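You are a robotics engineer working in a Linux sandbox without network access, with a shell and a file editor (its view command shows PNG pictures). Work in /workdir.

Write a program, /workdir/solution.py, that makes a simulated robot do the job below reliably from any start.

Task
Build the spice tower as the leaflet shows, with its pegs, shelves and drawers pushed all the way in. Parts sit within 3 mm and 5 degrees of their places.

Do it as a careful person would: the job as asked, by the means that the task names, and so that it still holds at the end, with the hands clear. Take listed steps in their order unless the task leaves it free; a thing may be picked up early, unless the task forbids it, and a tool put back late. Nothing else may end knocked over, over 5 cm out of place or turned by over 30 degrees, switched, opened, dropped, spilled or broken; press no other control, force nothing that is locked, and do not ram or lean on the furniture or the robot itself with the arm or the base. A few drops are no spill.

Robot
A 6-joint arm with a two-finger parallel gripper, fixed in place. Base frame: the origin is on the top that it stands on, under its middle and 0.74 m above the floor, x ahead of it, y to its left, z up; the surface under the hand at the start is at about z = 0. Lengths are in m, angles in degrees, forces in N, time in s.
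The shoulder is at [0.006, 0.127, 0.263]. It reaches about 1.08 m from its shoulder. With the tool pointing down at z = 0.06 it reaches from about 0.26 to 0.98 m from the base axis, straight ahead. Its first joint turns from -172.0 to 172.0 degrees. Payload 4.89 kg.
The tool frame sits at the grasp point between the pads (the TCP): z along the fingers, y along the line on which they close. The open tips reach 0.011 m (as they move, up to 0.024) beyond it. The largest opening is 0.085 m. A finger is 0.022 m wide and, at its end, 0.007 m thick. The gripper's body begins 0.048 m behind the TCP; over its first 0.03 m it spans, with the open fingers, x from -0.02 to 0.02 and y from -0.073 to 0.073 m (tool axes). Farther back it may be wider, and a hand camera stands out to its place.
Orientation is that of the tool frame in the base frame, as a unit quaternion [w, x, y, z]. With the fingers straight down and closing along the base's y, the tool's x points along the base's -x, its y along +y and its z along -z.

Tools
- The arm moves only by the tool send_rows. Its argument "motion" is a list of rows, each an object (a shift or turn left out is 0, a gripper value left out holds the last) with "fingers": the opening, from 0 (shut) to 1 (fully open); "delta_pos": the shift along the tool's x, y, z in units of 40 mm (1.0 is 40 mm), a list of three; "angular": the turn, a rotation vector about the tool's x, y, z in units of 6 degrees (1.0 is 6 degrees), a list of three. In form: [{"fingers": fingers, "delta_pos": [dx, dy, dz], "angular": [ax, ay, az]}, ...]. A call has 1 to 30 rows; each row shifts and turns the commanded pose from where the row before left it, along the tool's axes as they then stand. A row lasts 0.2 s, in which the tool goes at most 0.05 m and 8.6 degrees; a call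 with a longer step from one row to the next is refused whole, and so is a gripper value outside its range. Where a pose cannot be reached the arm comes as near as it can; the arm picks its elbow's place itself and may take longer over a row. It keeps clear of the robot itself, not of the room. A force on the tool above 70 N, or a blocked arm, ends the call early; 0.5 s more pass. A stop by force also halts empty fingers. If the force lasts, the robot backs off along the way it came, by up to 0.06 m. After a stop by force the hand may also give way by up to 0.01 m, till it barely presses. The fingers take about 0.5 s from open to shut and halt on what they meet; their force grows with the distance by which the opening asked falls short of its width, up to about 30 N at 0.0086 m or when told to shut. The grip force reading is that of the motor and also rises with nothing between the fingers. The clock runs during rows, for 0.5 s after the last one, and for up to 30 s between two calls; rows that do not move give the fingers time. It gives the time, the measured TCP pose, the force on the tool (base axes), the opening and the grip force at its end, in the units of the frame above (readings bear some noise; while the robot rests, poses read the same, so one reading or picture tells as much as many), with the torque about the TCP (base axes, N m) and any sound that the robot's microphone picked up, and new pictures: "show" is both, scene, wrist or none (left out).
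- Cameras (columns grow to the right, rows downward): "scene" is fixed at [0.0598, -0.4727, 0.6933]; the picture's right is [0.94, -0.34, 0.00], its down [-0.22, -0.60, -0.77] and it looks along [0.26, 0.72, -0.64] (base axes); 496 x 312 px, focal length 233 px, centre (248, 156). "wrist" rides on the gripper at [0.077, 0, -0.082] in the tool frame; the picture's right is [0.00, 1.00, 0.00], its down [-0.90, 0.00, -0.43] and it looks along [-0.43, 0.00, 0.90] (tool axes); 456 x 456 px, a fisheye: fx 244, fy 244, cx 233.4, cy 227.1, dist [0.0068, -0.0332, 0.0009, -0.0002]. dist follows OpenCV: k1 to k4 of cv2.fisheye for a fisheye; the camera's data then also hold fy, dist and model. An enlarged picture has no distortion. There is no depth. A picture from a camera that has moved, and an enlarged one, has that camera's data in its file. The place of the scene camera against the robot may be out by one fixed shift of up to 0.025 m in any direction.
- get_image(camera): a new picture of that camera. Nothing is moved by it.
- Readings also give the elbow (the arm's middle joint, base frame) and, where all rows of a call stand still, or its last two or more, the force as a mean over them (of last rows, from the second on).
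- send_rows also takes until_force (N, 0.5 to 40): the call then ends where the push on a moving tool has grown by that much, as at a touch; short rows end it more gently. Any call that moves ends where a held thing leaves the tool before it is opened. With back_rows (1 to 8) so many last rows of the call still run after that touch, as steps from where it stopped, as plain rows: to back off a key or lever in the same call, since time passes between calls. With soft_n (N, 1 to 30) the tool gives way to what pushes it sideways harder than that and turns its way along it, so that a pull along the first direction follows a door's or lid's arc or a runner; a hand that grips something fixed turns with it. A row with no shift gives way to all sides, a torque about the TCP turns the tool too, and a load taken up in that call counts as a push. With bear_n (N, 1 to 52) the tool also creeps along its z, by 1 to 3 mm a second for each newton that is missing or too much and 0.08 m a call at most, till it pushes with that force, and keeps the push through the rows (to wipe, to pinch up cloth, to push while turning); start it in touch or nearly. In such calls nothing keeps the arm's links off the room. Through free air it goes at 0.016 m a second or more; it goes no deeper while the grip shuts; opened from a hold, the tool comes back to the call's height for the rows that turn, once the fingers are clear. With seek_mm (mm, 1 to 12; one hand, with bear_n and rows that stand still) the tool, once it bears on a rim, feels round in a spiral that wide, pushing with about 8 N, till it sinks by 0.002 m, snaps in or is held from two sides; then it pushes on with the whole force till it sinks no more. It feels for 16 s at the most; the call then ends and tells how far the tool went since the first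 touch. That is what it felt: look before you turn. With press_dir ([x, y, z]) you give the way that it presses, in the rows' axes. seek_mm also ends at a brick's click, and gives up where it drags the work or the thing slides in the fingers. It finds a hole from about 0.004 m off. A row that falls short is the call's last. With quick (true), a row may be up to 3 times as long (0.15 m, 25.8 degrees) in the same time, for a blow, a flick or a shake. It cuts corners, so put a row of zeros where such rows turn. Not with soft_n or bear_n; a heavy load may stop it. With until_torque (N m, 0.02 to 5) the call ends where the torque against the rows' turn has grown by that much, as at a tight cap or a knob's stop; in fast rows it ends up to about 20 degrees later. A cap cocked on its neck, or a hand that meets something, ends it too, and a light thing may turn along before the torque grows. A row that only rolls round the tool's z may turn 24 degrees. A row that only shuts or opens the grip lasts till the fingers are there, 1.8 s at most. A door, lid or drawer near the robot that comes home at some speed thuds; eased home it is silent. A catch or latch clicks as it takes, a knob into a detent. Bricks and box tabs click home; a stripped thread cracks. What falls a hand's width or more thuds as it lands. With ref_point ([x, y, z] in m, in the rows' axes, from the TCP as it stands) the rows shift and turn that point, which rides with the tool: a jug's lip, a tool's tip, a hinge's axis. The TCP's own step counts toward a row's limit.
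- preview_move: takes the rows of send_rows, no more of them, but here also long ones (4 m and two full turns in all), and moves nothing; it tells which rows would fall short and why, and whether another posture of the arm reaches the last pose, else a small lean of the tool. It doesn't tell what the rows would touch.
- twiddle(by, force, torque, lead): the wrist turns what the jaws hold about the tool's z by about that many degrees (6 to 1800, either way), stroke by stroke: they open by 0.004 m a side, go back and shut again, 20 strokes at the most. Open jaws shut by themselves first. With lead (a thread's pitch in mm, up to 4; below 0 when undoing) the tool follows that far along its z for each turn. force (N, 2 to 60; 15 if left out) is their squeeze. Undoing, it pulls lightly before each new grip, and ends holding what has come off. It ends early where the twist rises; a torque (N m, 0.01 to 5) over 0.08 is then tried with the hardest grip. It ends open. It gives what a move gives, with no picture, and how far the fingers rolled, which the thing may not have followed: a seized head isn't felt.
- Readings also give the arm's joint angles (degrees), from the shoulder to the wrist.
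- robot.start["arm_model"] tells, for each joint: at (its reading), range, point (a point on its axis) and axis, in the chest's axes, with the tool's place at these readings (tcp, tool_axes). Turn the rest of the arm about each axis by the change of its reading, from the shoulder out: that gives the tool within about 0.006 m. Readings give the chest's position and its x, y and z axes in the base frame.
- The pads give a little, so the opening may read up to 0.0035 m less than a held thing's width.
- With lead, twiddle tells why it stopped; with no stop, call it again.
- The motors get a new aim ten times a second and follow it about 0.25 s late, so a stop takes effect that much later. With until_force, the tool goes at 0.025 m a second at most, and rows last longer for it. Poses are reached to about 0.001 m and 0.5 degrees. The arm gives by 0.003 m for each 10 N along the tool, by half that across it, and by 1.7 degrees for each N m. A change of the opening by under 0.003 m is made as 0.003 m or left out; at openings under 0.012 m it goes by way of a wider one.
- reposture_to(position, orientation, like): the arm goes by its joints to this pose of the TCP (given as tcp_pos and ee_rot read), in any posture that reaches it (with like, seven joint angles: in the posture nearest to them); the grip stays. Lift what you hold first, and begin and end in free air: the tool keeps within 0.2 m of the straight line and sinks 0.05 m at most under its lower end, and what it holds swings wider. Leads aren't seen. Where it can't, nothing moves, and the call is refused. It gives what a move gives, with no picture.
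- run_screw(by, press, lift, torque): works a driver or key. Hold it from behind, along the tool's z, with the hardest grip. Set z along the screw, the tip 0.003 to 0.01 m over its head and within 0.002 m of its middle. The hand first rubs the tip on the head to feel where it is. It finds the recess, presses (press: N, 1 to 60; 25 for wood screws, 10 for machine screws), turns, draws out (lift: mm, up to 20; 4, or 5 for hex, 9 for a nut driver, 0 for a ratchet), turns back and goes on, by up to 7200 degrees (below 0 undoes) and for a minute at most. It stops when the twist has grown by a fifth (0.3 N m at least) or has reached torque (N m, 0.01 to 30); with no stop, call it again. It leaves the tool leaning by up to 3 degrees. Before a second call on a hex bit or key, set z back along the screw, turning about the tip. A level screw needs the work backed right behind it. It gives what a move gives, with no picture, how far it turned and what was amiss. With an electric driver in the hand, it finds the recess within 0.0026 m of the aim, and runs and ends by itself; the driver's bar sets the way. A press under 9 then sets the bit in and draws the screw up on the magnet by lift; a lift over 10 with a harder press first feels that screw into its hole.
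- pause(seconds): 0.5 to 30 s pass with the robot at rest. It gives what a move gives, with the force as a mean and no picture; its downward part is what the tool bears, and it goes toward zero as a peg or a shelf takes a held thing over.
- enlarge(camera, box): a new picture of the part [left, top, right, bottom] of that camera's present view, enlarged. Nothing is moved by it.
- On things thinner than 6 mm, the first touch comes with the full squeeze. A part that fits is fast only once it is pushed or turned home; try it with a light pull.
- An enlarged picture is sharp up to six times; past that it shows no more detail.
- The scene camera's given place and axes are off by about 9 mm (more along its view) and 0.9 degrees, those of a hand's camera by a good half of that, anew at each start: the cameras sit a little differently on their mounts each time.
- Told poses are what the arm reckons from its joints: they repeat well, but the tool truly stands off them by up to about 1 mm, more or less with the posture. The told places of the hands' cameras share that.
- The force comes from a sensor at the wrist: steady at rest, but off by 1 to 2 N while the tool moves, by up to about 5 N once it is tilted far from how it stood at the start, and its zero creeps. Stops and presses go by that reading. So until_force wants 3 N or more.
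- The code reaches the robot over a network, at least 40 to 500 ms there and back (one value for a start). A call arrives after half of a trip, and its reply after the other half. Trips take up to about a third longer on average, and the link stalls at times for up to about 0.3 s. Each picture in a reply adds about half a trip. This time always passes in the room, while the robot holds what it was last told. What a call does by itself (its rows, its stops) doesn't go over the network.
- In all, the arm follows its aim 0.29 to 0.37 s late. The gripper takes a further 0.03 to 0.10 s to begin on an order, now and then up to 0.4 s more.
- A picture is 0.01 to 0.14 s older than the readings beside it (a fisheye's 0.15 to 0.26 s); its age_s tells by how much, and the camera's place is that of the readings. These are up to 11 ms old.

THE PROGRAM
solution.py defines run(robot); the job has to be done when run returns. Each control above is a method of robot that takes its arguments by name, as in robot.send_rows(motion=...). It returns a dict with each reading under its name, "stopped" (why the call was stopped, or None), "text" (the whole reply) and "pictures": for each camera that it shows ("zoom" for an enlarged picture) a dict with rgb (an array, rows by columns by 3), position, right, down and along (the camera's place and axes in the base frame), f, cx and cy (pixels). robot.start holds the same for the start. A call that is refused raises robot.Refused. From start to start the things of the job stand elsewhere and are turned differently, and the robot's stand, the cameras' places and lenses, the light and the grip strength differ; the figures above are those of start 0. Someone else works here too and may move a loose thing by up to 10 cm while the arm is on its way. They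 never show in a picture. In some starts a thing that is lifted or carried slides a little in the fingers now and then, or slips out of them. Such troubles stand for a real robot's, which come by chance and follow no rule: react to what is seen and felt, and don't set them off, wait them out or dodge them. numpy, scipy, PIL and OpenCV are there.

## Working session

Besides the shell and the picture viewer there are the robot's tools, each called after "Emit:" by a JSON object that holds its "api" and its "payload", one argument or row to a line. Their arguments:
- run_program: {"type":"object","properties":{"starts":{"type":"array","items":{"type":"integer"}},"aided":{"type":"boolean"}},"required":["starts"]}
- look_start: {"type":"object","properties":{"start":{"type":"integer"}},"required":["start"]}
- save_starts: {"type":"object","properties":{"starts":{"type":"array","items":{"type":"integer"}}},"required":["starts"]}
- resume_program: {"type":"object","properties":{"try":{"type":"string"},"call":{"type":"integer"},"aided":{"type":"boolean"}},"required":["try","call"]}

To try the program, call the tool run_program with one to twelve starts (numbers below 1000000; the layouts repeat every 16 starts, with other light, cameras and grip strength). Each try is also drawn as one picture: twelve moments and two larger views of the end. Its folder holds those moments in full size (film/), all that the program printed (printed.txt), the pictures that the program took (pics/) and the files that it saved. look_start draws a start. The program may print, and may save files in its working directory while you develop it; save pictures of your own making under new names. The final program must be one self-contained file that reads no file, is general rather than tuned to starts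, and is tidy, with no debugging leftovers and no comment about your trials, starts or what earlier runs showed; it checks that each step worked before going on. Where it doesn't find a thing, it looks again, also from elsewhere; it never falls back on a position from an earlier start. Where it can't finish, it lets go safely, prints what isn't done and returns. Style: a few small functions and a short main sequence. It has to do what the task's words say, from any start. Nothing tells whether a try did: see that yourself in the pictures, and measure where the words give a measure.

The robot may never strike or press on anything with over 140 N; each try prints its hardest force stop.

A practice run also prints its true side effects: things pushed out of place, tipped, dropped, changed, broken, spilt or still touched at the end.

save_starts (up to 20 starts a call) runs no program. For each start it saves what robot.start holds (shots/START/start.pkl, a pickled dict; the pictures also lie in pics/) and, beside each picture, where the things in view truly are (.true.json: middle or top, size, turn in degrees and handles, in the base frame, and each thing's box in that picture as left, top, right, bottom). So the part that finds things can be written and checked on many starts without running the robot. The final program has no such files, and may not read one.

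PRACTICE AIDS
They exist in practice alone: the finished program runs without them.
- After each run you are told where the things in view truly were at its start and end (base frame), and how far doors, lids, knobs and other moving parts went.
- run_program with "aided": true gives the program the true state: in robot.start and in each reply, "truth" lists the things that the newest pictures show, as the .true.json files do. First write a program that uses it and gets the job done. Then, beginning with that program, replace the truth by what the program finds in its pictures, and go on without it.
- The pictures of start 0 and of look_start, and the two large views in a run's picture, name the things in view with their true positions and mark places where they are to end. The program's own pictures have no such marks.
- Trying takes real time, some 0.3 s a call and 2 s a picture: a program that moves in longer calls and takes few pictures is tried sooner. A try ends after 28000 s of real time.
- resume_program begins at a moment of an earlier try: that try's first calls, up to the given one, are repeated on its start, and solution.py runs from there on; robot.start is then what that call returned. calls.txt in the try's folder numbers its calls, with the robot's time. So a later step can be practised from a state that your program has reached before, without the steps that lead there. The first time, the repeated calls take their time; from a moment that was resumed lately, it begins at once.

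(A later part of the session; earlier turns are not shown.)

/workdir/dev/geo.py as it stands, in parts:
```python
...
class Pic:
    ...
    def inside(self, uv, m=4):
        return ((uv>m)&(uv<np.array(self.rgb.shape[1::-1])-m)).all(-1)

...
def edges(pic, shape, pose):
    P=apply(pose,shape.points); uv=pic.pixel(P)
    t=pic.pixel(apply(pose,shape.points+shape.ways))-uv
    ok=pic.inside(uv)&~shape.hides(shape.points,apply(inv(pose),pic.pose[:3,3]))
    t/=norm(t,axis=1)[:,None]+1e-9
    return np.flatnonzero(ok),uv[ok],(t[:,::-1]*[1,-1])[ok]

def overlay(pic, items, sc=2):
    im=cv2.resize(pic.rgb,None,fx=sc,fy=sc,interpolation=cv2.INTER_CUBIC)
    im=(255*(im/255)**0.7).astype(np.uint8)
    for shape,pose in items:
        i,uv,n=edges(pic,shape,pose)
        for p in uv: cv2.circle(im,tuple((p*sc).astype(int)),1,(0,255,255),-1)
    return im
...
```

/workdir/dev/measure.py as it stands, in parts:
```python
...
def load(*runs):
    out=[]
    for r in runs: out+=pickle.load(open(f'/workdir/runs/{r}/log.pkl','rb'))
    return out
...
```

View /workdir/view/a.png

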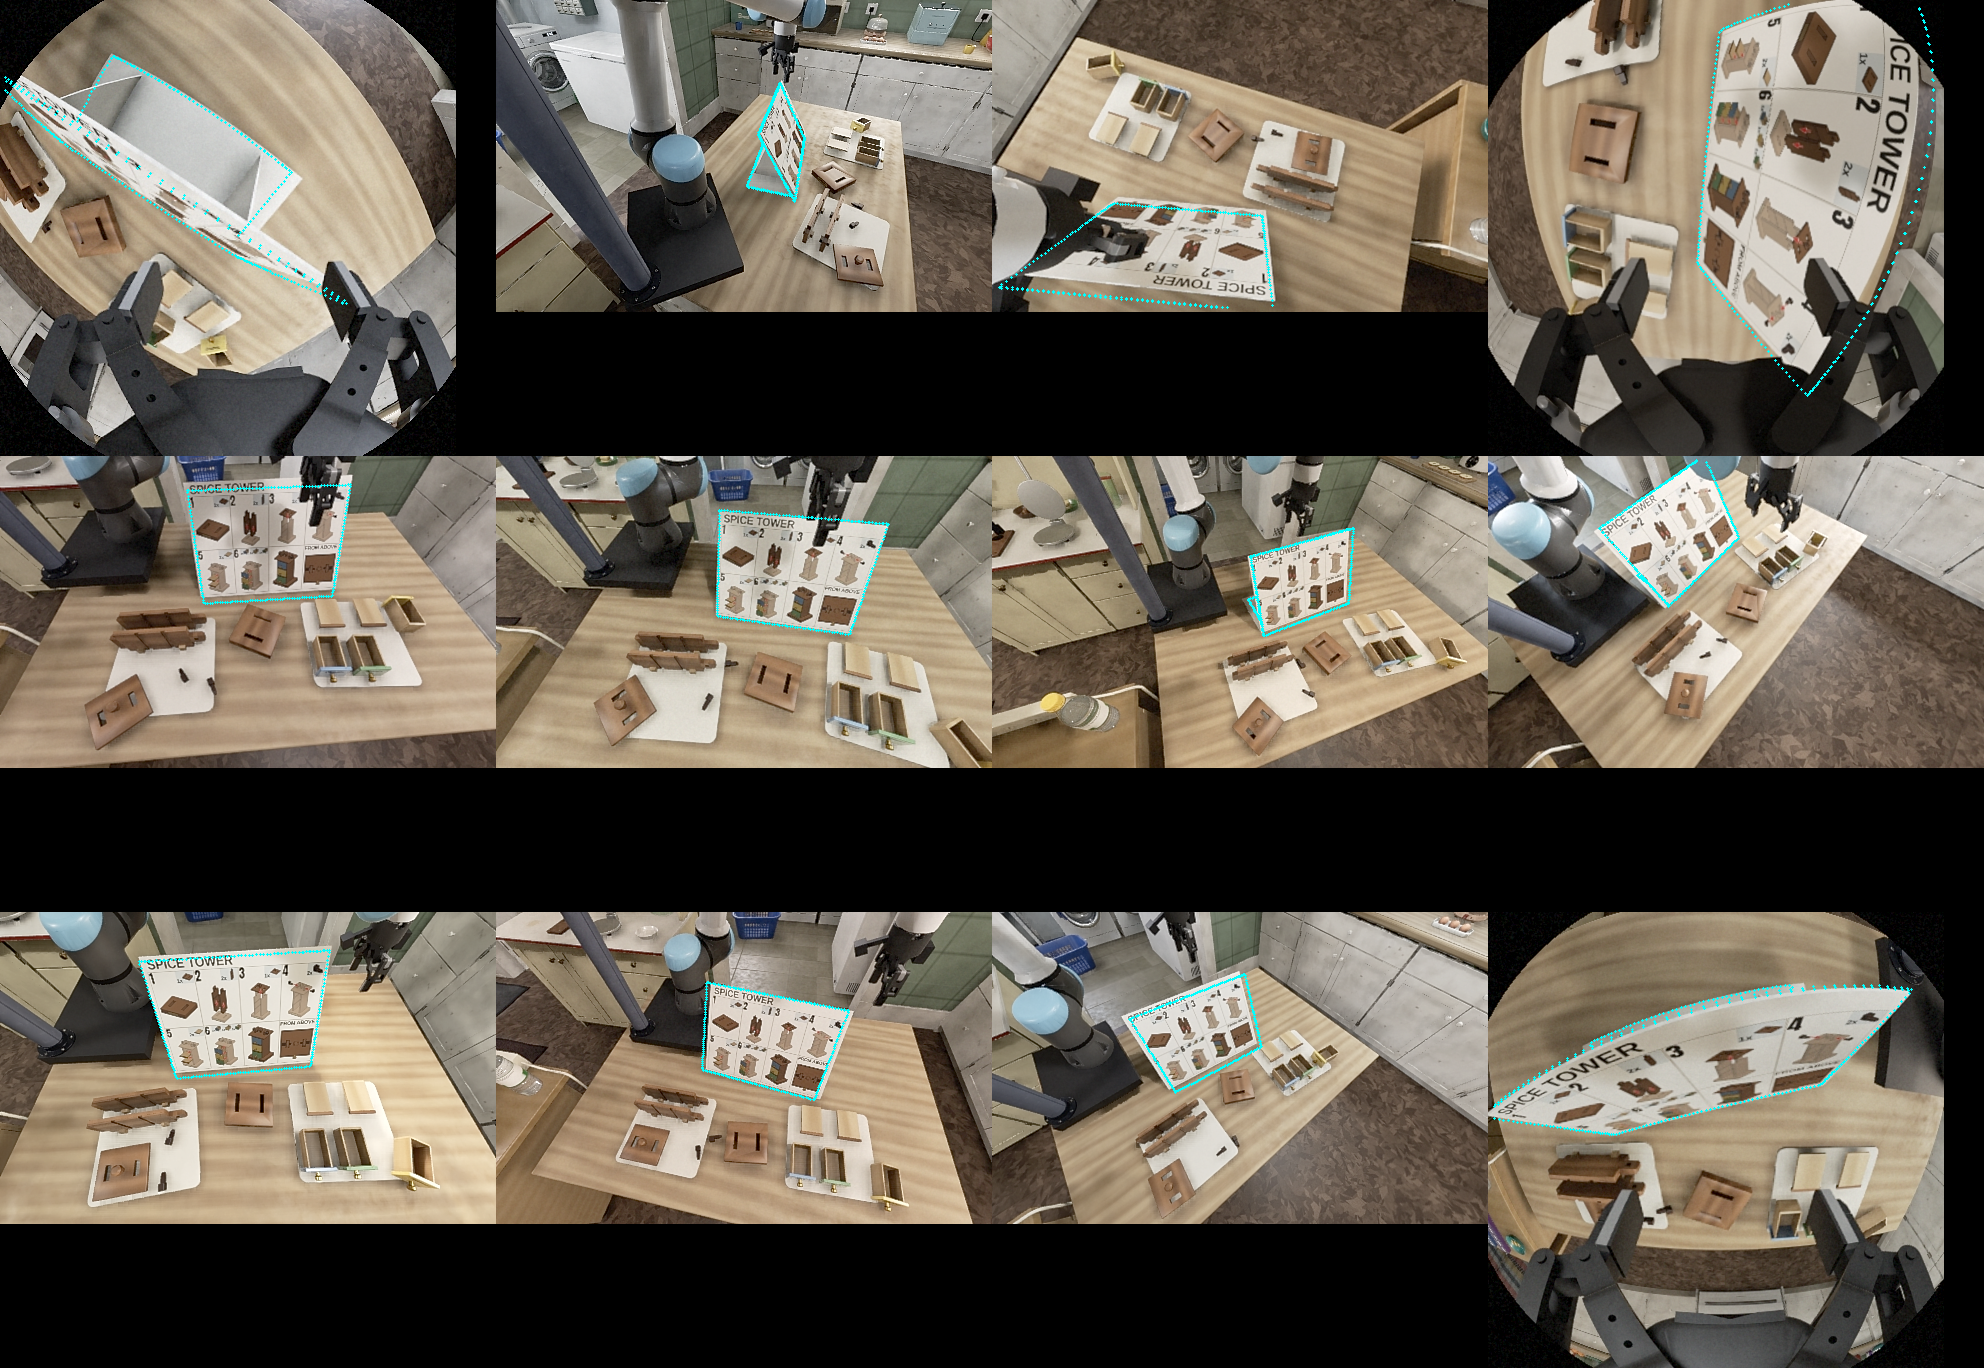

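```bash
cd /workdir && ls runs/008_start5 runs/008_start5/film; cat runs/008_start5/*.txt | grep -v '^ *[0-9]' | tail -30 | cut -c1-300; ls runs pics start0/pics
```

```text
runs/008_start5:
calls.txt
film
film.png
log.pkl
pics
printed.txt
solution.py

runs/008_start5/film:
00_0s.png
01_12s.png
02_24s.png
03_36s.png
04_47s.png
05_59s.png
06_77s.png
07_88s.png
08_99s.png
09_110s.png
10_127s.png
11_137s.png
    grooved side [0.541, -0.395, 0.06] 95.0 97 [0.004, 0.116]
in 1 [ 441.5 -470.6  188.5] F [-0.3, -0.1, 0.6] M [0.09, -0.1, -0.06] w 0.012 33.1 err [ 0.8  0.2 -0.9 -0.  -0.2 -0.3] {}
in 2 [ 440.5 -470.8  184.9] F [0.1, 0.0, -0.4] M [0.11, -0.11, -0.06] w 0.012 33.0 err [ 0.4  0.3  0.1 -0.  -0.1 -0.3] {}
in 3 [ 440.9 -470.7  182. ] F [0.2, -0.2, 0.4] M [0.05, -0.19, -0.02] w 0.012 32.0 err [ 0.5  0.3 -0.3 -0.  -0.1 -0.3] {}
in 4 [ 441.  -470.5  179.3] F [0.4, -0.3, 0.2] M [0.06, -0.14, -0.15] w 0.012 32.8 err [ 0.2  0.1 -0.7 -0.  -0.1 -0.3] {}
in 5 [ 440.9 -470.7  175.7] F [-0.2, 0.2, 0.0] M [0.03, -0.13, -0.02] w 0.012 32.5 err [ 0.5  0.3 -0.3 -0.  -0.1 -0.3] {}
in 6 [ 440.9 -470.7  174. ] F [-0.6, 0.3, 4.1] M [0.08, -0.14, -0.04] w 0.012 32.9 err [-0.5  0.3 -1.3 -0.  -0.2 -0.3] {}
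in 7 [ 441.2 -470.9  174. ] F [-1.6, 1.3, 12.3] M [0.16, -0.05, -0.06] w 0.012 32.9 err [-2.6  0.5 -3.8  0.  -0.2 -0.2] {}
    spice tower base [0.41, -0.44, 0.013] -85.0 0 [0.0, 0.026]
    grooved side [0.413, -0.473, 0.118] -85.0 0 [0.009, 0.226]
    grooved side [0.541, -0.395, 0.06] 95.0 97 [0.004, 0.116]
    spice tower base [0.41, -0.44, 0.013] -85.0 0 [0.0, 0.026]
    grooved side [0.413, -0.473, 0.118] -85.0 0 [0.009, 0.226]
    grooved side [0.541, -0.395, 0.06] 95.0 97 [0.004, 0.116]
grip [ 110.8 -480.7   46.1] F [-0.2, 0.1, 1.2] M [0.12, 0.06, -0.02] w 0.0216 32.5 err [ 0.1  0.6 -0.4  0.1 -0.2  0.1] {}
pre [ 411.1 -440.8  273.1] F [-0.5, -0.4, -0.4] M [0.07, -0.06, 0.01] w 0.0216 32.3 err [ 0.9 -1.  -0.4  0.2  0.   0.2] {}
    grooved side [0.413, -0.473, 0.118] -85.0 0 [0.009, 0.226]
    grooved side [0.541, -0.395, 0.06] 95.0 97 [0.004, 0.116]
    tower top [0.411, -0.441, 0.254] -85.0 0 [0.235, 0.273]
in 1 [ 410.9 -440.8  258.9] F [-0.1, -0.1, -0.1] M [0.05, 0.04, 0.0] w 0.0216 32.6 err [ 0.9 -0.8 -0.2  0.1 -0.1  0.2] {}
in 2 [ 410.6 -440.6  252.6] F [-0.8, -0.3, -0.5] M [0.05, -0.07, 0.01] w 0.0216 32.8 err [ 0.7 -0.5  0.1  0.2  0.   0.2] {}
in 3 [ 410.6 -440.7  246.9] F [0.1, 0.0, -0.3] M [0.04, 0.05, 0.0] w 0.0216 32.8 err [ 0.7 -0.5 -0.2  0.1 -0.1  0.2] {}
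in 4 [ 410.6 -440.8  240.9] F [0.2, -0.2, -0.7] M [0.06, 0.02, 0.01] w 0.0216 32.6 err [ 0.8 -0.5 -0.2  0.2  0.   0.2] {}
in 5 [ 410.7 -440.6  234.7] F [-0.2, -0.5, -0.4] M [0.09, -0.04, 0.0] w 0.0216 32.7 err [ 0.7 -0.6  0.   0.1 -0.1  0.2] {}
in 6 [ 410.4 -440.6  228.6] F [0.0, -0.1, -0.8] M [0.04, -0.01, 0.0] w 0.0216 32.7 err [ 0.6 -0.3  0.1  0.2  0.   0.2] {}
in 7 [ 411.  -440.6  225.9] F [-1.1, 0.9, 7.0] M [0.08, 0.0, 0.01] w 0.0216 33.1 err [ 0.7 -0.9 -3.2  0.1  0.1  0.2] {}
    spice tower base [0.41, -0.44, 0.013] -85.0 0 [0.0, 0.026]
    grooved side [0.413, -0.47, 0.118] -85.0 2 [0.009, 0.226]
    grooved side [0.541, -0.395, 0.06] 95.0 97 [0.004, 0.116]
    tower top [0.41, -0.433, 0.206] -85.0 7 [0.179, 0.232]
pics:

runs:
002_start1
003_start5
004_start5
005_start5
006_start5
007_start5
008_start5

start0/pics:
000_scene.json
000_scene.png
000_wrist.json
000_wrist.png
```

View /workdir/runs/008_start5/film.png

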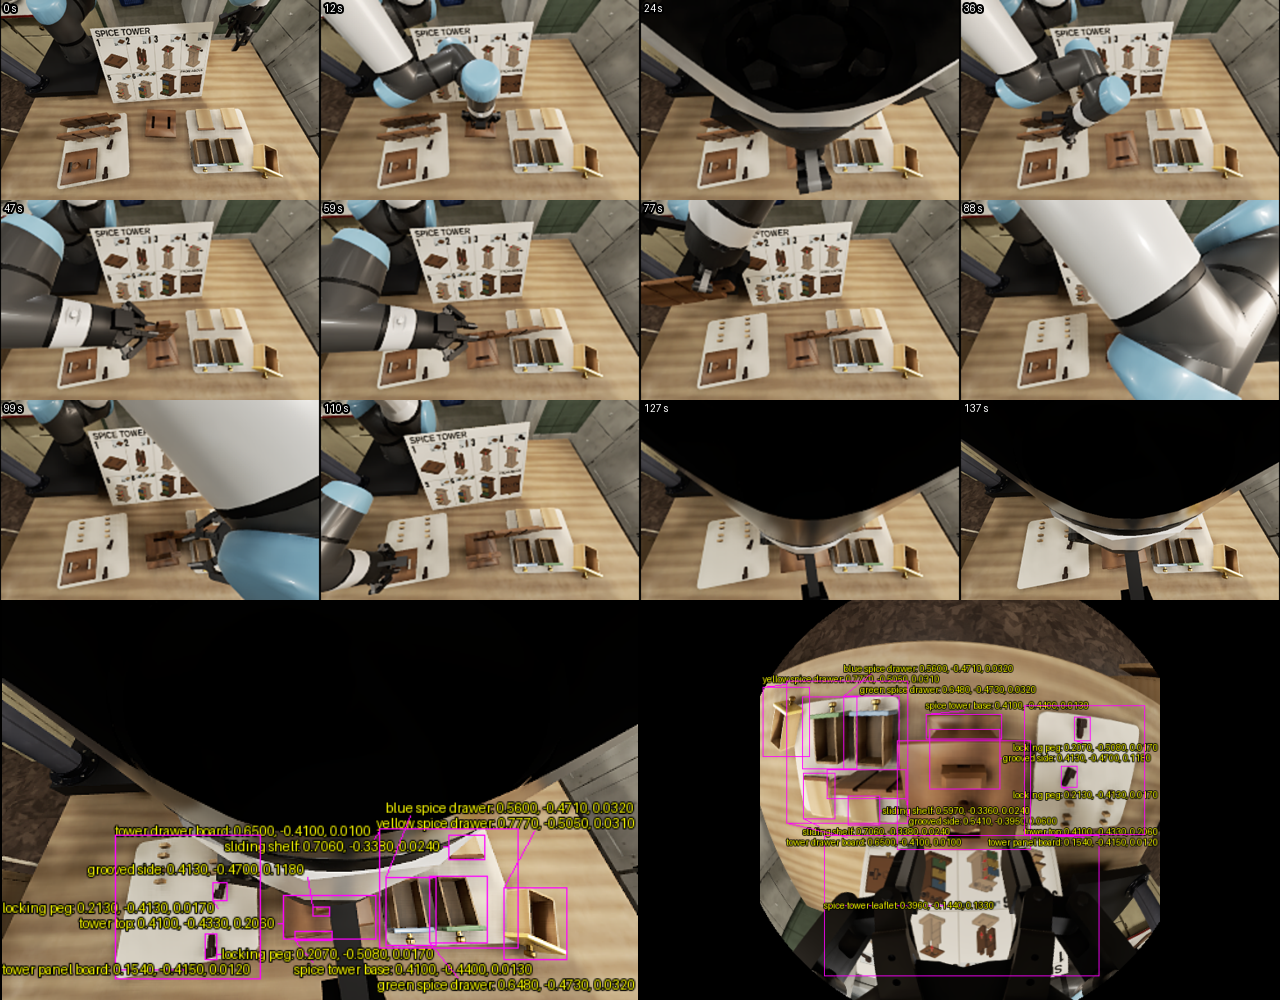

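```bash
mkdir -p /workdir/src && cd /workdir/src && cat > a_geometry.py <<'E'
"""Builds the spice tower: base, sides, top, pegs, shelves and drawers, in the leaflet's order.

Lengths are in mm and angles in degrees; a pose is a 4 x 4 matrix. Every thing is a union of
convex pieces. That one model serves to find it in the pictures, to measure it on the table and
in the hand, and to keep the arm clear of it.
"""
import itertools
from dataclasses import dataclass, field
from functools import lru_cache

import cv2
import numpy as np
from numpy.linalg import inv, norm
from scipy.spatial import ConvexHull
from scipy.spatial.transform import Rotation


class Setback(Exception):
    """A step did not work out and has to be looked at again."""


# ---------------------------------------------------------------- geometry

def shift(x=0.0, y=0.0, z=0.0):
    pose = np.eye(4)
    pose[:3, 3] = x, y, z
    return pose


def step(change):
    """The pose that a shift and a rotation vector, six numbers, stand for."""
    pose = shift(*change[:3])
    pose[:3, :3] = cv2.Rodrigues(np.radians(np.array(change[3:], float)))[0]
    return pose


def turn(x=0.0, y=0.0, z=0.0):
    return step([0, 0, 0, x, y, z])


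def between(start, end):
    """The six numbers that lead from one pose to another, in the axes of the first."""
    change = inv(start) @ end
    return np.r_[change[:3, 3], Rotation.from_matrix(change[:3, :3]).as_rotvec(degrees=True)]


def apply(pose, points):
    return np.asarray(points, float) @ pose[:3, :3].T + pose[:3, 3]


def unit(vectors):
    return vectors / (norm(vectors, axis=-1, keepdims=True) + 1e-12)


def heading(pose):
    return np.degrees(np.arctan2(pose[1, 0] - pose[0, 1], pose[0, 0] + pose[1, 1]))


def box(*spans):
    """Corners of a box. A span is a half width or a tuple of coordinates."""
    spans = [span if isinstance(span, tuple) else (-span, span) for span in spans]
    return np.array(list(itertools.product(*spans)), float)


def drum(*rings, sides=12):
    """Corners of a body of revolution about z, given as (radius, height) rings."""
    angles = np.arange(sides) * 2 * np.pi / sides
    return np.vstack([np.c_[r * np.cos(angles), r * np.sin(angles), np.full(sides, z)] for r, z in rings])


def hull(*corners):
    return np.vstack(corners)


def pair(*pieces):
    """The pieces together with their copies mirrored in x."""
    return [piece * [side, 1, 1] for piece in pieces for side in (1, -1)]


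class Shape:
    """A union of convex pieces, with points and their directions along its true edges."""

    def __init__(self, pieces, spacing):
        hulls = [ConvexHull(piece) for piece in pieces]
        self.pieces = pieces
        self.planes = [np.unique(h.equations.round(6), axis=0) for h in hulls]
        self.corners = np.vstack(pieces)
        self.low, self.high = self.corners.min(0), self.corners.max(0)
        self.middle, self.radius = (self.low + self.high) / 2, norm(self.high - self.low) / 2
        points, ways = [], []
        for piece, h in zip(pieces, hulls):
            for face, corner in itertools.product(range(len(h.simplices)), range(3)):
                other = h.neighbors[face, corner]
                if other > face and h.equations[face, :3] @ h.equations[other, :3] < 0.9999:
                    a, b = piece[np.delete(h.simplices[face], corner)]
                    count = max(1, round(norm(b - a) / spacing))
                    points += [a + (b - a) * (k + 0.5) / count for k in range(count)]
                    ways += [unit(b - a)] * count
        points, ways = np.array(points), np.array(ways)
        across = unit(np.cross(ways, [0.27, 0.53, 0.8]))
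        ring = [points + 0.1 * (np.cos(a) * across + np.sin(a) * np.cross(ways, across))
                for a in np.arange(24) * np.pi / 12 + 0.01]
        filled = (self.distance(np.vstack(ring)) < 1e-4).reshape(24, -1).mean(0)
        true_edge = (abs(filled - 0.5) > 0.06) & (filled < 0.95)
        self.points, self.ways = points[true_edge], ways[true_edge]

    def distance(self, points):
        """How far the points are outside, at least; negative inside."""
        nearest = np.inf
        for piece, planes in zip(self.pieces, self.planes):
            by_planes = (points @ planes[:, :3].T + planes[:, 3]).max(1)
            by_box = norm(points - points.clip(piece.min(0), piece.max(0)), axis=1)
            nearest = np.minimum(nearest, np.where(by_box > 0, np.maximum(by_planes, by_box), by_planes))
        return nearest

    def hides(self, points, eye, grow):
        """Which of the points the shape, grown by a margin, hides from the eye."""
        hidden = np.zeros(len(points), bool)
        for planes in self.planes:
            slope = (eye - points) @ planes[:, :3].T
            cut = (grow - points @ planes[:, :3].T - planes[:, 3]) / np.where(abs(slope) < 1e-9, 1e-9, slope)
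            hidden |= np.where(slope < 0, cut, 0).max(1).clip(0) < np.where(slope >= 0, cut, 1).min(1).clip(max=1)
        return hidden


E
cat > b_hand.py <<'E'
# ---------------------------------------------------------------- the robot's build

DOWN = turn(y=180)
SHOULDER = np.array([60.0, 0.0, 263.0])
UPPER_ARM, FOREARM, WRIST_OFFSET, WRIST_LINK, TOOL_LENGTH = 425, 392, 134, 100, 242
JOINT_RANGES = np.array([[-165, 165], [-45, 105], [10, 155], [-60, 265], [20, 160], [-172, 172]])


def fingertips(width):
    """How far the tips reach beyond the TCP at this opening."""
    return 11 + 0.922 * (np.sqrt(57 ** 2 - (width / 2 - 5) ** 2) - 42.9)


@lru_cache(maxsize=None)
def hand_shape(width):
    tip, pad = fingertips(width), width / 2
    knuckle = (55 + width * 0.085, -63 - width * 0.28)
    finger = [box((pad, pad + 7), 11, (tip - 37.5, tip)),
              hull(box((pad + 7, pad + 13), 7.5, (tip - 6,)), box((pad + 7, pad + 14), 7.5, (tip - 38,))),
              hull(box((pad + 2, pad + 14), 7.5, (tip - 38,)), box((pad + 2, pad + 32), 7.5, (tip - 57, tip - 46))),
              hull(box((pad + 2, pad + 13), 19.5, (tip - 50, tip - 39)), box((7, 19), 19.5, (-83, -71))),
              hull(box((pad + 19, pad + 32), 13.5, (tip - 57, tip - 46)),
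                   box((knuckle[0] - 8, knuckle[0] + 8), 13.5, (knuckle[1] - 8, knuckle[1] + 8)))]
    body = [box(20, 38, (-80, -62)), drum((38, -78), (38, -145)), box((-62, -36), 24, (-160, -105)),
            box((36, 80), 10, (-125, -100)), apply(shift(77, 0, -82) @ turn(y=-25.5), box(16, 16, (-32, -3)))]
    return Shape([piece[:, [1, 0, 2]] for piece in pair(*finger)] + body, 6)


def joints_for(pose):
    """The joint angles that put the TCP at the pose, or None if they are out of range."""
    along = pose[:3, 2]
    wrist = pose[:3, 3] - TOOL_LENGTH * along - SHOULDER
    if norm(wrist[:2]) < WRIST_OFFSET + 40:
        return None
    pan = np.arctan2(wrist[1], wrist[0]) - np.arcsin(WRIST_OFFSET / norm(wrist[:2]))
    outward, sideways = np.array([np.cos(pan), np.sin(pan), 0]), np.array([-np.sin(pan), np.cos(pan), 0])
    link = unit(np.cross(along, sideways))
    far, high = (wrist - WRIST_LINK * link) @ outward, wrist[2] - WRIST_LINK * link[2]
    cosine = (far ** 2 + high ** 2 - UPPER_ARM ** 2 - FOREARM ** 2) / (2 * UPPER_ARM * FOREARM)
    elbow = np.arccos(np.clip(cosine, -1, 1))
    lift = np.arctan2(far, high) - np.arctan2(FOREARM * np.sin(elbow), UPPER_ARM + FOREARM * np.cos(elbow))
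    joints = np.degrees([pan, lift, elbow, lift + elbow - np.arctan2(-link[2], link @ outward),
                         np.arccos(np.clip(along @ sideways, -1, 1)),
                         np.arctan2(pose[:3, 0] @ np.cross(link, along), -pose[:3, 0] @ link)])
    return joints if ((joints >= JOINT_RANGES[:, 0]) & (joints <= JOINT_RANGES[:, 1])).all() else None


def arm_frames(joints):
    """The frames of upper arm, forearm, wrist and tool at these joint angles."""
    upper = shift(*SHOULDER) @ turn(z=joints[0]) @ turn(y=joints[1])
    fore = upper @ shift(z=UPPER_ARM) @ turn(y=joints[2])
    wrist = fore @ shift(z=FOREARM) @ turn(y=-joints[3])
    tool = wrist @ shift(WRIST_LINK, WRIST_OFFSET) @ turn(x=90 - joints[4]) @ DOWN @ shift(z=TOOL_LENGTH)
    return upper, fore, wrist, tool @ turn(z=joints[5])


def balls(start, end, radius):
    return np.c_[np.linspace(start, end, 2 + int(norm(np.subtract(end, start)) / 30)), ].tolist(), radius


ARM_RODS = [(0, (0, 138, 0), (0, 138, 400), 52), (1, (0, 27, 0), (0, 147, 0), 58), (1, (0, 7, 0), (0, 7, 390), 42),
            (2, (0, -13, 0), (0, 127, 0), 44), (2, (-10, 134, 0), (110, 134, 0), 44), (3, (0, 0, -262), (0, 0, -160), 44)]
ARM_BALLS = [(frame, np.linspace(start, end, 2 + int(norm(np.subtract(end, start)) / 30)), radius)
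             for frame, start, end, radius in ARM_RODS]


E
python3 - <<'E'
import re
s=open('/workdir/src/b_hand.py').read()
s=re.sub(r"def balls.*?\n\n\n","",s,flags=re.S)
open('/workdir/src/b_hand.py','w').write(s)
E
cat > /workdir/dev/lib.py <<'E'
import glob,pickle,sys,time,json
def _load(g):
    for f in sorted(glob.glob('/workdir/src/[a-z]_*.py')):
        exec(compile(open(f).read(),f,'exec'),g)
_load(globals())
np.set_printoptions(precision=2,suppress=True,linewidth=170)
def tile(ims,cols,path='/workdir/view/a.png'):
    h=max(i.shape[0] for i in ims); w=max(i.shape[1] for i in ims)
    M=np.zeros((h*((len(ims)+cols-1)//cols),w*cols,3),np.uint8)
    for k,i in enumerate(ims): M[k//cols*h:k//cols*h+i.shape[0],k%cols*w:k%cols*w+i.shape[1]]=i
    cv2.imwrite(path,M[...,::-1])
E
cd /workdir/dev && cat > t3.py <<'E'
from lib import *
import geo
L=pickle.load(open('/workdir/runs/007_start5/log.pkl','rb')); E=np.load('E5.npy')
print([(e['tag'],round(e['w']*1000)) for e in L])
ims=[]
for e in L:
    if e['tag']=='hand' or 'dist' in e['pic']:
        wr='dist' in e['pic']
        p=geo.Pic(e['pic'],E if wr else np.eye(4)); S=hand_shape(round(e['w']*1000)); 
        S=geo.Shape(S.pieces[:-1] if wr else S.pieces,2)
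        ims.append(geo.overlay(p,[(S,e['T'])],1.3))
tile(ims[:9],3)
t=time.time(); S=hand_shape(33); print(time.time()-t,len(S.points))
E
python3 t3.py
```

```text
[('pre', 57), ('in', 57), ('l', 54), ('l', 57), ('hand', 85), ('hand', 12), ('hand', 12), ('hand', 12)]
0.06085038185119629 827
```

View /workdir/view/a.png

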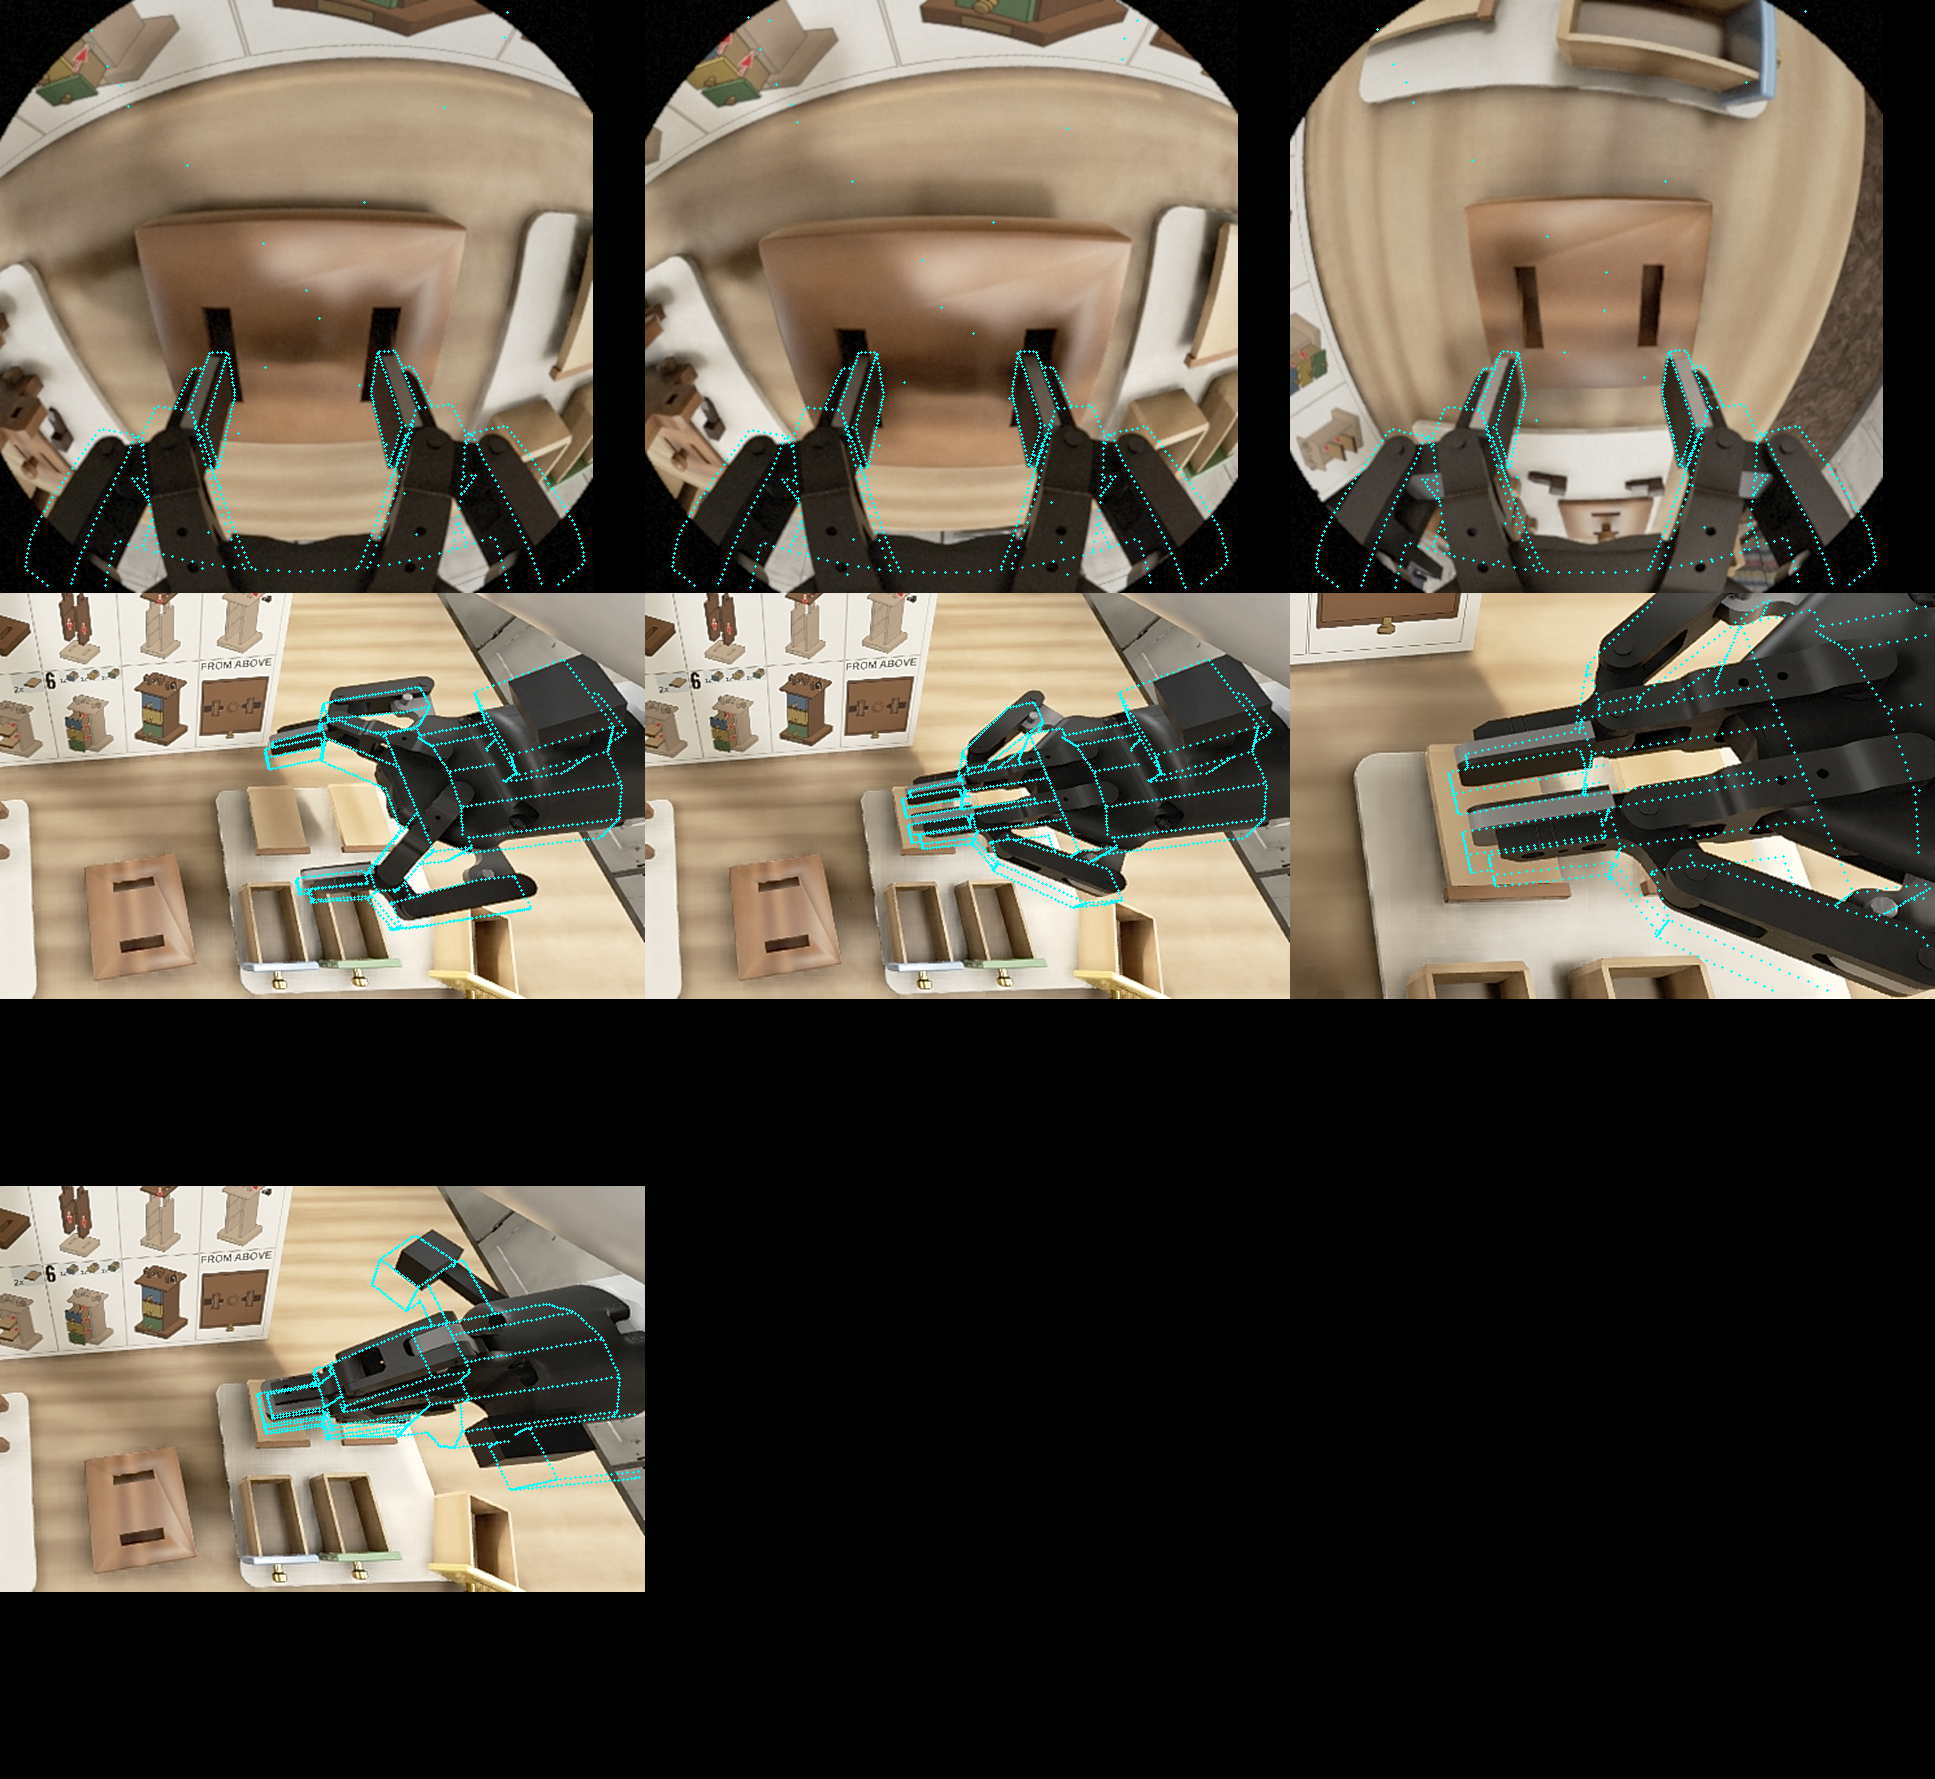

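```bash
cd /workdir/src && python3 - <<'E'
s=open('b_hand.py').read()
a=s.index("    body = ["); b=s.index("    return Shape([piece[:, [1, 0, 2]]")
s=s[:a]+'''    body = [box(20, 38, (-80, -62)), drum((38, -72), (38, -145)), box((-60, -36), 24, (-175, -105)),
            hull(box((36,), 8, (-140, -120)), box((76,), 8, (-112, -96))),
            apply(shift(77, 0, -82) @ turn(y=-25.5), box(16, 16, (-32, -5)))]
'''+s[b:]
open('b_hand.py','w').write(s)
E
cat > c_parts.py <<'E'
# ---------------------------------------------------------------- the kit

@dataclass
class Grip:
    pose: np.ndarray    # the tool in the part's frame
    width: float
    opening: float
    final: bool         # the part can be fitted with it; the others only serve to lay it anew


@dataclass
class Kind:
    shape: Shape
    grips: list = field(default_factory=list)   # the best first
    entry: tuple = (0, 0, 0)                    # its way from the mouth of its seat to its place
    pushed: float = 0                           # how much of that way may be left to a push
    push_at: tuple = (0, 0, 0)


@dataclass(eq=False)
class Thing:
    name: str
    kind: Kind
    pose: np.ndarray = None


def grips(spot, width, bite, leans, flips=(0,), play=10, final=True):
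    """Grips that close along the y of spot, which lies bite deep between the pads.

    Unleaned, the tool comes down the z of spot; unflipped, its camera is towards -x.
    """
    return [Grip(spot @ turn(y=lean) @ turn(z=flip) @ DOWN @ shift(z=bite - fingertips(width)),
                 width, width + play, final) for lean in leans for flip in flips]


def plate(x, y, z, slot):
    """A plate with the two slots for the sides."""
    return [box(x, (-y, -slot), z), box(x, (slot, y), z), box(26.7, slot, z), *pair(box((39.3, x), slot, z))]


ALONG_X = turn(z=90)
BOTH = (0, 180)

BASE = Kind(Shape(plate(62, 58, (0.7, 26), 25.7), 3),
            grips(shift(z=26) @ ALONG_X, 54, 6, [0], BOTH, play=4))

SIDE = Kind(Shape([box((-6, 2), 43, (0, 164)), *[box((2, 6), 43, z) for z in ((0, 49), (58, 107), (116, 164))],
                   hull(box(6, 25, (-14.5, 0)), box(4, 23, (-17,))),
                   box(6, 16, (164, 173.6)), box(6, (5.4, 16), (173.6, 184)), box(6, (-16, -5.4), (173.6, 184)),
                   hull(box(6, 16, (184, 195)), box(4, 12, (200,)))], 3),
            [grip for lean in (-45, -55, -35, -65, -75) for edge in BOTH
             for grip in grips(turn(z=edge) @ shift(0, -24, 144) @ ALONG_X, 12, 19, [lean])],
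            entry=(0, 0, -17))

TOP = Kind(Shape(plate(58, 52, (0, 9), 16.6) + [drum((6, 9), (6, 22)), drum((6, 21), (11, 24), (11, 34), (7, 38))], 3),
           grips(shift(z=29), 22, 15, [0], BOTH, play=20), entry=(0, 0, -36))

PEG = Kind(Shape([box((-19, -4), 6.6, (0, 17.5)), hull(box((-4, 12), 5, (0, 9)), box((19,), 3.5, (1.5, 7.5)))], 1.5),
           grips(shift(-17, 0, 9), 14, 6, [0], play=12), entry=(23, 0, 0))

SHELF = Kind(Shape([box(34, (-46, -38), 4), hull(box(30.7, (-38, 41), 4), box(28.7, (46,), 2))], 3),
             grips(shift(0, -42, 0) @ ALONG_X, 68, 7, [-30, -20], play=12)
             + grips(shift(0, -40, 0) @ ALONG_X, 68, 5, [0, 15, 30], BOTH, play=12, final=False),
             entry=(0, 84, 0), pushed=42, push_at=(0, -46, 0))

KNOB = shift(z=16) @ turn(x=-90)
DRAWER = Kind(Shape([box(34, (-38, -30), (0, 48)), *pair(box((23.1, 26.3), (-30, 48), (0, 44.5))),
                     box(23.1, (-30, 48), (0, 4)), hull(box(26.3, (48,), (0, 44.5)), box(24.3, (53.5,), (2, 42.5))),
                     apply(KNOB, drum((4, -48.5), (4, -38))), apply(KNOB, drum((8, -54), (8, -48.5)))], 3),
              grips(shift(0, -35, 34) @ ALONG_X, 68, 12, [-35, -25], play=8)
              + grips(shift(0, -34, 34) @ ALONG_X, 68, 12, [0, -15, 15, 30], BOTH, play=8, final=False),
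              entry=(0, 83.5, 0), pushed=36, push_at=(0, -38, 18))

LEAFLET = Kind(Shape([apply(shift(0, -96, 2) @ turn(x=-30), box(210, (0, 2), (0, 302))),
                      hull(box(195, (-92, 96), (0,)), box(195, (50,), (245,)))], 10))
PANEL_BOARD = Kind(Shape([box(125, 122.5, (0, 8)), *[box(65, (y - 16, y + 16), (8, 24)) for y in (40, 92)]], 10))
DRAWER_BOARD = Kind(Shape([box(125, 122.5, (0, 8)), *pair(box((35, 75), (40, 110), (8, 20)))], 10))

PLAN = [('side', SIDE, shift(-33, 0, 26)), ('side', SIDE, shift(33, 0, 26) @ turn(z=180)),
        ('top', TOP, shift(z=190)),
        ('peg', PEG, shift(-35, 0, 200)), ('peg', PEG, shift(35, 0, 200) @ turn(z=180)),
        ('shelf', SHELF, shift(0, -5, 79.5)), ('shelf', SHELF, shift(0, -5, 137.5)),
        ('green drawer', DRAWER, shift(0, -13, 27.5)), ('yellow drawer', DRAWER, shift(0, -13, 84.5)),
        ('blue drawer', DRAWER, shift(0, -13, 142.5))]


E
cat > d_arm.py <<'E'
# ---------------------------------------------------------------- moving

class Arm:
    """Moves the tool clear of the things it knows of, and keeps track of what it holds."""

    def __init__(self, robot):
        self.robot, self.reply = robot, robot.start
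        self.aim = self.pose
        self.things = []
        self.load = self.hold = None    # the held thing and its pose in the tool frame

    @property
    def pose(self):
        pose = shift(*np.multiply(self.reply['tcp_pos'], 1000))
        pose[:3, :3] = Rotation.from_quat(np.roll(self.reply['ee_rot'], -1)).as_matrix()
        return pose

    @property
    def width(self):
        return self.reply['grip_width'] * 1000

    def clearance(self, pose, width=None, ignore=None, laden=False):
        """The least gap between the robot at this tool pose and the things, safety margins taken off."""
        joints = joints_for(pose)
        if joints is None:
            return -np.inf
        hand = hand_shape(round(self.width if width is None else width))
        frames = arm_frames(joints)
        points = [apply(pose, hand.points)] + [apply(frames[k], centres) for k, centres, _ in ARM_BALLS]
        margins = [0.5 + 0.06 * (hand.high[2] - hand.points[:, 2])] + [np.full(len(c), r + 15) for _, c, r in ARM_BALLS]
        if laden and self.load:
            points.append(apply(pose @ self.hold, self.load.kind.shape.points[::3]))
            margins.append(np.zeros(len(points[-1])))
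        points, margins = np.vstack(points), np.concatenate(margins)
        gap = min(50, (points[:, 2] - margins).min())
        for thing in self.things:
            if thing.pose is not None and thing not in (ignore, self.load):
                shape, local = thing.kind.shape, (points - thing.pose[:3, 3]) @ thing.pose[:3, :3]
                near = norm(local - local.clip(shape.low, shape.high), axis=1) - margins < max(gap, 0.1)
                if near.any():
                    gap = min(gap, (shape.distance(local[near]) - margins[near]).min())
        return gap

    def follow(self, poses, **options):
        """Sends the poses as rows. False if the motion was stopped on the way."""
        for rows in np.array_split(poses, -(-len(poses) // 30)):
            changes = [between(a, b) for a, b in zip([self.aim, *rows], rows)]
            self.reply = self.robot.send_rows(
                motion=[{'delta_pos': list(c[:3] / 40), 'angular': list(c[3:] / 6)} for c in changes], **options)
            self.aim = self.pose if self.reply['stopped'] else rows[-1]
            if self.reply['stopped']:
                return False
        return True

    def slide(self, goal, speed=100, **options):
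        """Goes straight to the goal, at the speed in mm/s."""
        change = between(self.aim, goal)
        count = int(max(norm(change[:3]) * 5 / speed, norm(change[3:]) / 5)) + 1
        return self.follow([self.aim @ step(change * (k + 1) / count) for k in range(count)], **options)

    def travel(self, goal):
        """Goes to the goal on the lowest way that is well clear of everything."""
        enough = min(self.clearance(self.aim, laden=True), self.clearance(goal, laden=True), 33) - 3
        best, best_gap = None, min(enough, 0)
        for height in (0, 100, 170, 240, 310, 380, 450, 520):
            way = joint_way([self.aim, raised(self.aim, height), raised(goal, height), goal])
            gap = min((self.clearance(pose, laden=True) for pose in way), default=-np.inf)
            if gap > best_gap:
                best, best_gap = way, gap
            if gap >= enough:
                break
        if best is None:
            raise Setback('there is no clear way for the arm')
        if not self.follow(best):
            raise Setback(f"the arm was stopped on its way: {self.reply['stopped']}")

    def fingers(self, opening):
        self.reply = self.robot.send_rows(motion=[{'fingers': min(opening / 85, 1)}])


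def raised(pose, height):
    """The pose lifted to the height, and drawn in towards the shoulder as far as it needs to be."""
    lifted = shift(z=max(0, height - pose[2, 3])) @ pose
    inward = unit((SHOULDER - pose[:3, 3]) * [1, 1, 0])
    options = (shift(*inward * distance) @ lifted for distance in range(0, 300, 25))
    return next((option for option in options if joints_for(option) is not None), pose)


def joint_way(poses):
    """Tool poses, a row apart, along straight lines in joint space; it starts and ends gently."""
    knots = [joints_for(pose) for pose in poses]
    if any(knot is None for knot in knots):
        return []
    joints = np.vstack([np.linspace(a, b, 2 + int(abs(b - a).max() / 6)) for a, b in zip(knots, knots[1:])])
    tools = [arm_frames(q)[3] for q in joints]
    changes = np.array([between(a, b) for a, b in zip(tools, tools[1:])])
    effort = np.r_[0, np.cumsum(np.maximum(norm(changes[:, :3], axis=1) / 42, norm(changes[:, 3:], axis=1) / 7.2))]
    paces = np.ones(int(effort[-1]) + 3)
    paces[[0, -1]] = 0.5
    marks = np.cumsum(paces) / paces.sum() * effort[-1]
    return [arm_frames([np.interp(mark, effort, column) for column in joints.T])[3] for mark in marks]


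E
cat > /workdir/dev/truth.py <<'E'
NAMES={'spice tower base':'base','grooved side':'side','tower top':'top','locking peg':'peg','sliding shelf':'shelf','green spice drawer':'green drawer','yellow spice drawer':'yellow drawer','blue spice drawer':'blue drawer','spice tower leaflet':'leaflet','tower drawer board':'drawer board','tower panel board':'panel board'}
def true_pose(t):
    n=NAMES.get(t['name']); c=np.array(t['centre'])*1000; y=t['yaw']
    if n=='side':
        if t['tilt']>45: return shift(*c)@turn(z=y-90)@turn(y=90)@turn(z=-90)@shift(0,0,-91.5)
        return shift(*c)@turn(z=y)@shift(0,0,-91.5)
    if n=='peg': return shift(*c)@turn(z=y+180)@shift(z=-9)
    dz={'base':13,'top':19,'shelf':0,'leaflet':c[2],'drawer board':c[2],'panel board':c[2]}.get(n,24)
    return shift(*c)@turn(z=y)@shift(z=-dz)
E
cd /workdir
python3 - <<'E'
import pickle,json,glob
# gather layouts for offline planning
out={}
for s in range(16):
    th={}
    for f in glob.glob(f'/workdir/shots/{s}/pics/*.true.json'):
        for t in json.load(open(f))['things']: th[(t['name'],tuple(t['centre']))]=t
    out[s]=list(th.values()); print(s,[n for n in ('leaflet','panel board','drawer board') if not any(n in t['name'] for t in out[s])])
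E
```

```text
0 ['panel board', 'drawer board']
1 ['leaflet', 'panel board']
2 ['panel board']
3 ['panel board', 'drawer board']
4 ['leaflet', 'drawer board']
5 ['panel board']
6 ['leaflet', 'drawer board']
7 ['leaflet', 'drawer board']
8 ['panel board', 'drawer board']
9 ['leaflet', 'panel board']
10 ['panel board', 'drawer board']
11 ['panel board']
12 ['leaflet', 'panel board', 'drawer board']
13 ['panel board']
14 ['panel board', 'drawer board']
15 ['drawer board']
```

```bash
cd /workdir && cat > dev/x_collect.py <<'E'
import pickle
LENS=shift(77,0,-81)@turn(y=-25.5)
def viewpoint(target,distance,yaw,slant):
    return shift(*target)@turn(z=yaw)@turn(y=-slant)@DOWN@shift(z=-distance)@turn(y=-10)@inv(LENS)
def run(robot):
    arm=Arm(robot); log=[]; seen={}
    KINDS={'base':BASE,'side':SIDE,'top':TOP,'peg':PEG,'shelf':SHELF,'leaflet':LEAFLET,'panel board':PANEL_BOARD,'drawer board':DRAWER_BOARD}
    def snap(tag,box=None):
        r=robot.get_image(camera='wrist') if box is None else robot.enlarge(camera='wrist',box=box)
        log.append(dict(tag=tag,pic=r['pictures']['wrist' if box is None else 'zoom'],T=arm.pose,truth=r.get('truth'),w=arm.width))
        for t in r['truth']:
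            n=NAMES.get(t['name'])
            if n and not any(x.name==n and norm(x.pose[:3,3]-true_pose(t)[:3,3])<20 for x in arm.things): arm.things.append(Thing(n,KINDS.get(n,DRAWER),true_pose(t)))
    arm.slide(shift(z=450-arm.aim[2,3])@arm.aim,200)
    for az in (15,-15,-45,-75):
        arm.travel(turn(z=az)@shift(640,0,450)@DOWN); snap('high')
    get=lambda n:[t for t in arm.things if t.name==n][-1]
    def best(target,dist,slant,yaws):
        o=[viewpoint(target,dist,y,slant) for y in yaws]; o=[p for p in o if arm.clearance(p)>10]
        return min(o,key=lambda p:abs(joints_for(p)-joints_for(arm.aim)).sum()) if o else None
    for n in ('panel board','drawer board','yellow drawer','base'):
        p=best(get(n).pose[:3,3],330,10,range(0,360,20))
        if p is None: print('no view',n); continue
        arm.travel(p); snap('mid '+n); snap('mid '+n,[110,60,356,306])
    b=get('base'); y0=heading(b.pose)
    for k,(d,s) in enumerate(((220,35),(180,10),(220,35),(260,35))):
        p=best(b.pose[:3,3]+[0,0,20],d,s,y0+90*k+np.array([-20,0,20]))
        if p is None: print('no view',k); continue
        arm.travel(p); h=int(244*90/d); snap('base',[233-h,185-h,233+h,185+h])
    pickle.dump(log,open('log.pkl','wb'))
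E
cat > dev/build.sh <<'E'
#!/bin/bash
cd /workdir; cat src/[a-z]_*.py "$@" > solution.py; python3 -c "import solution" && wc -l solution.py
E
chmod +x dev/build.sh; dev/build.sh dev/truth.py dev/x_collect.py
```

```text
416 solution.py
```

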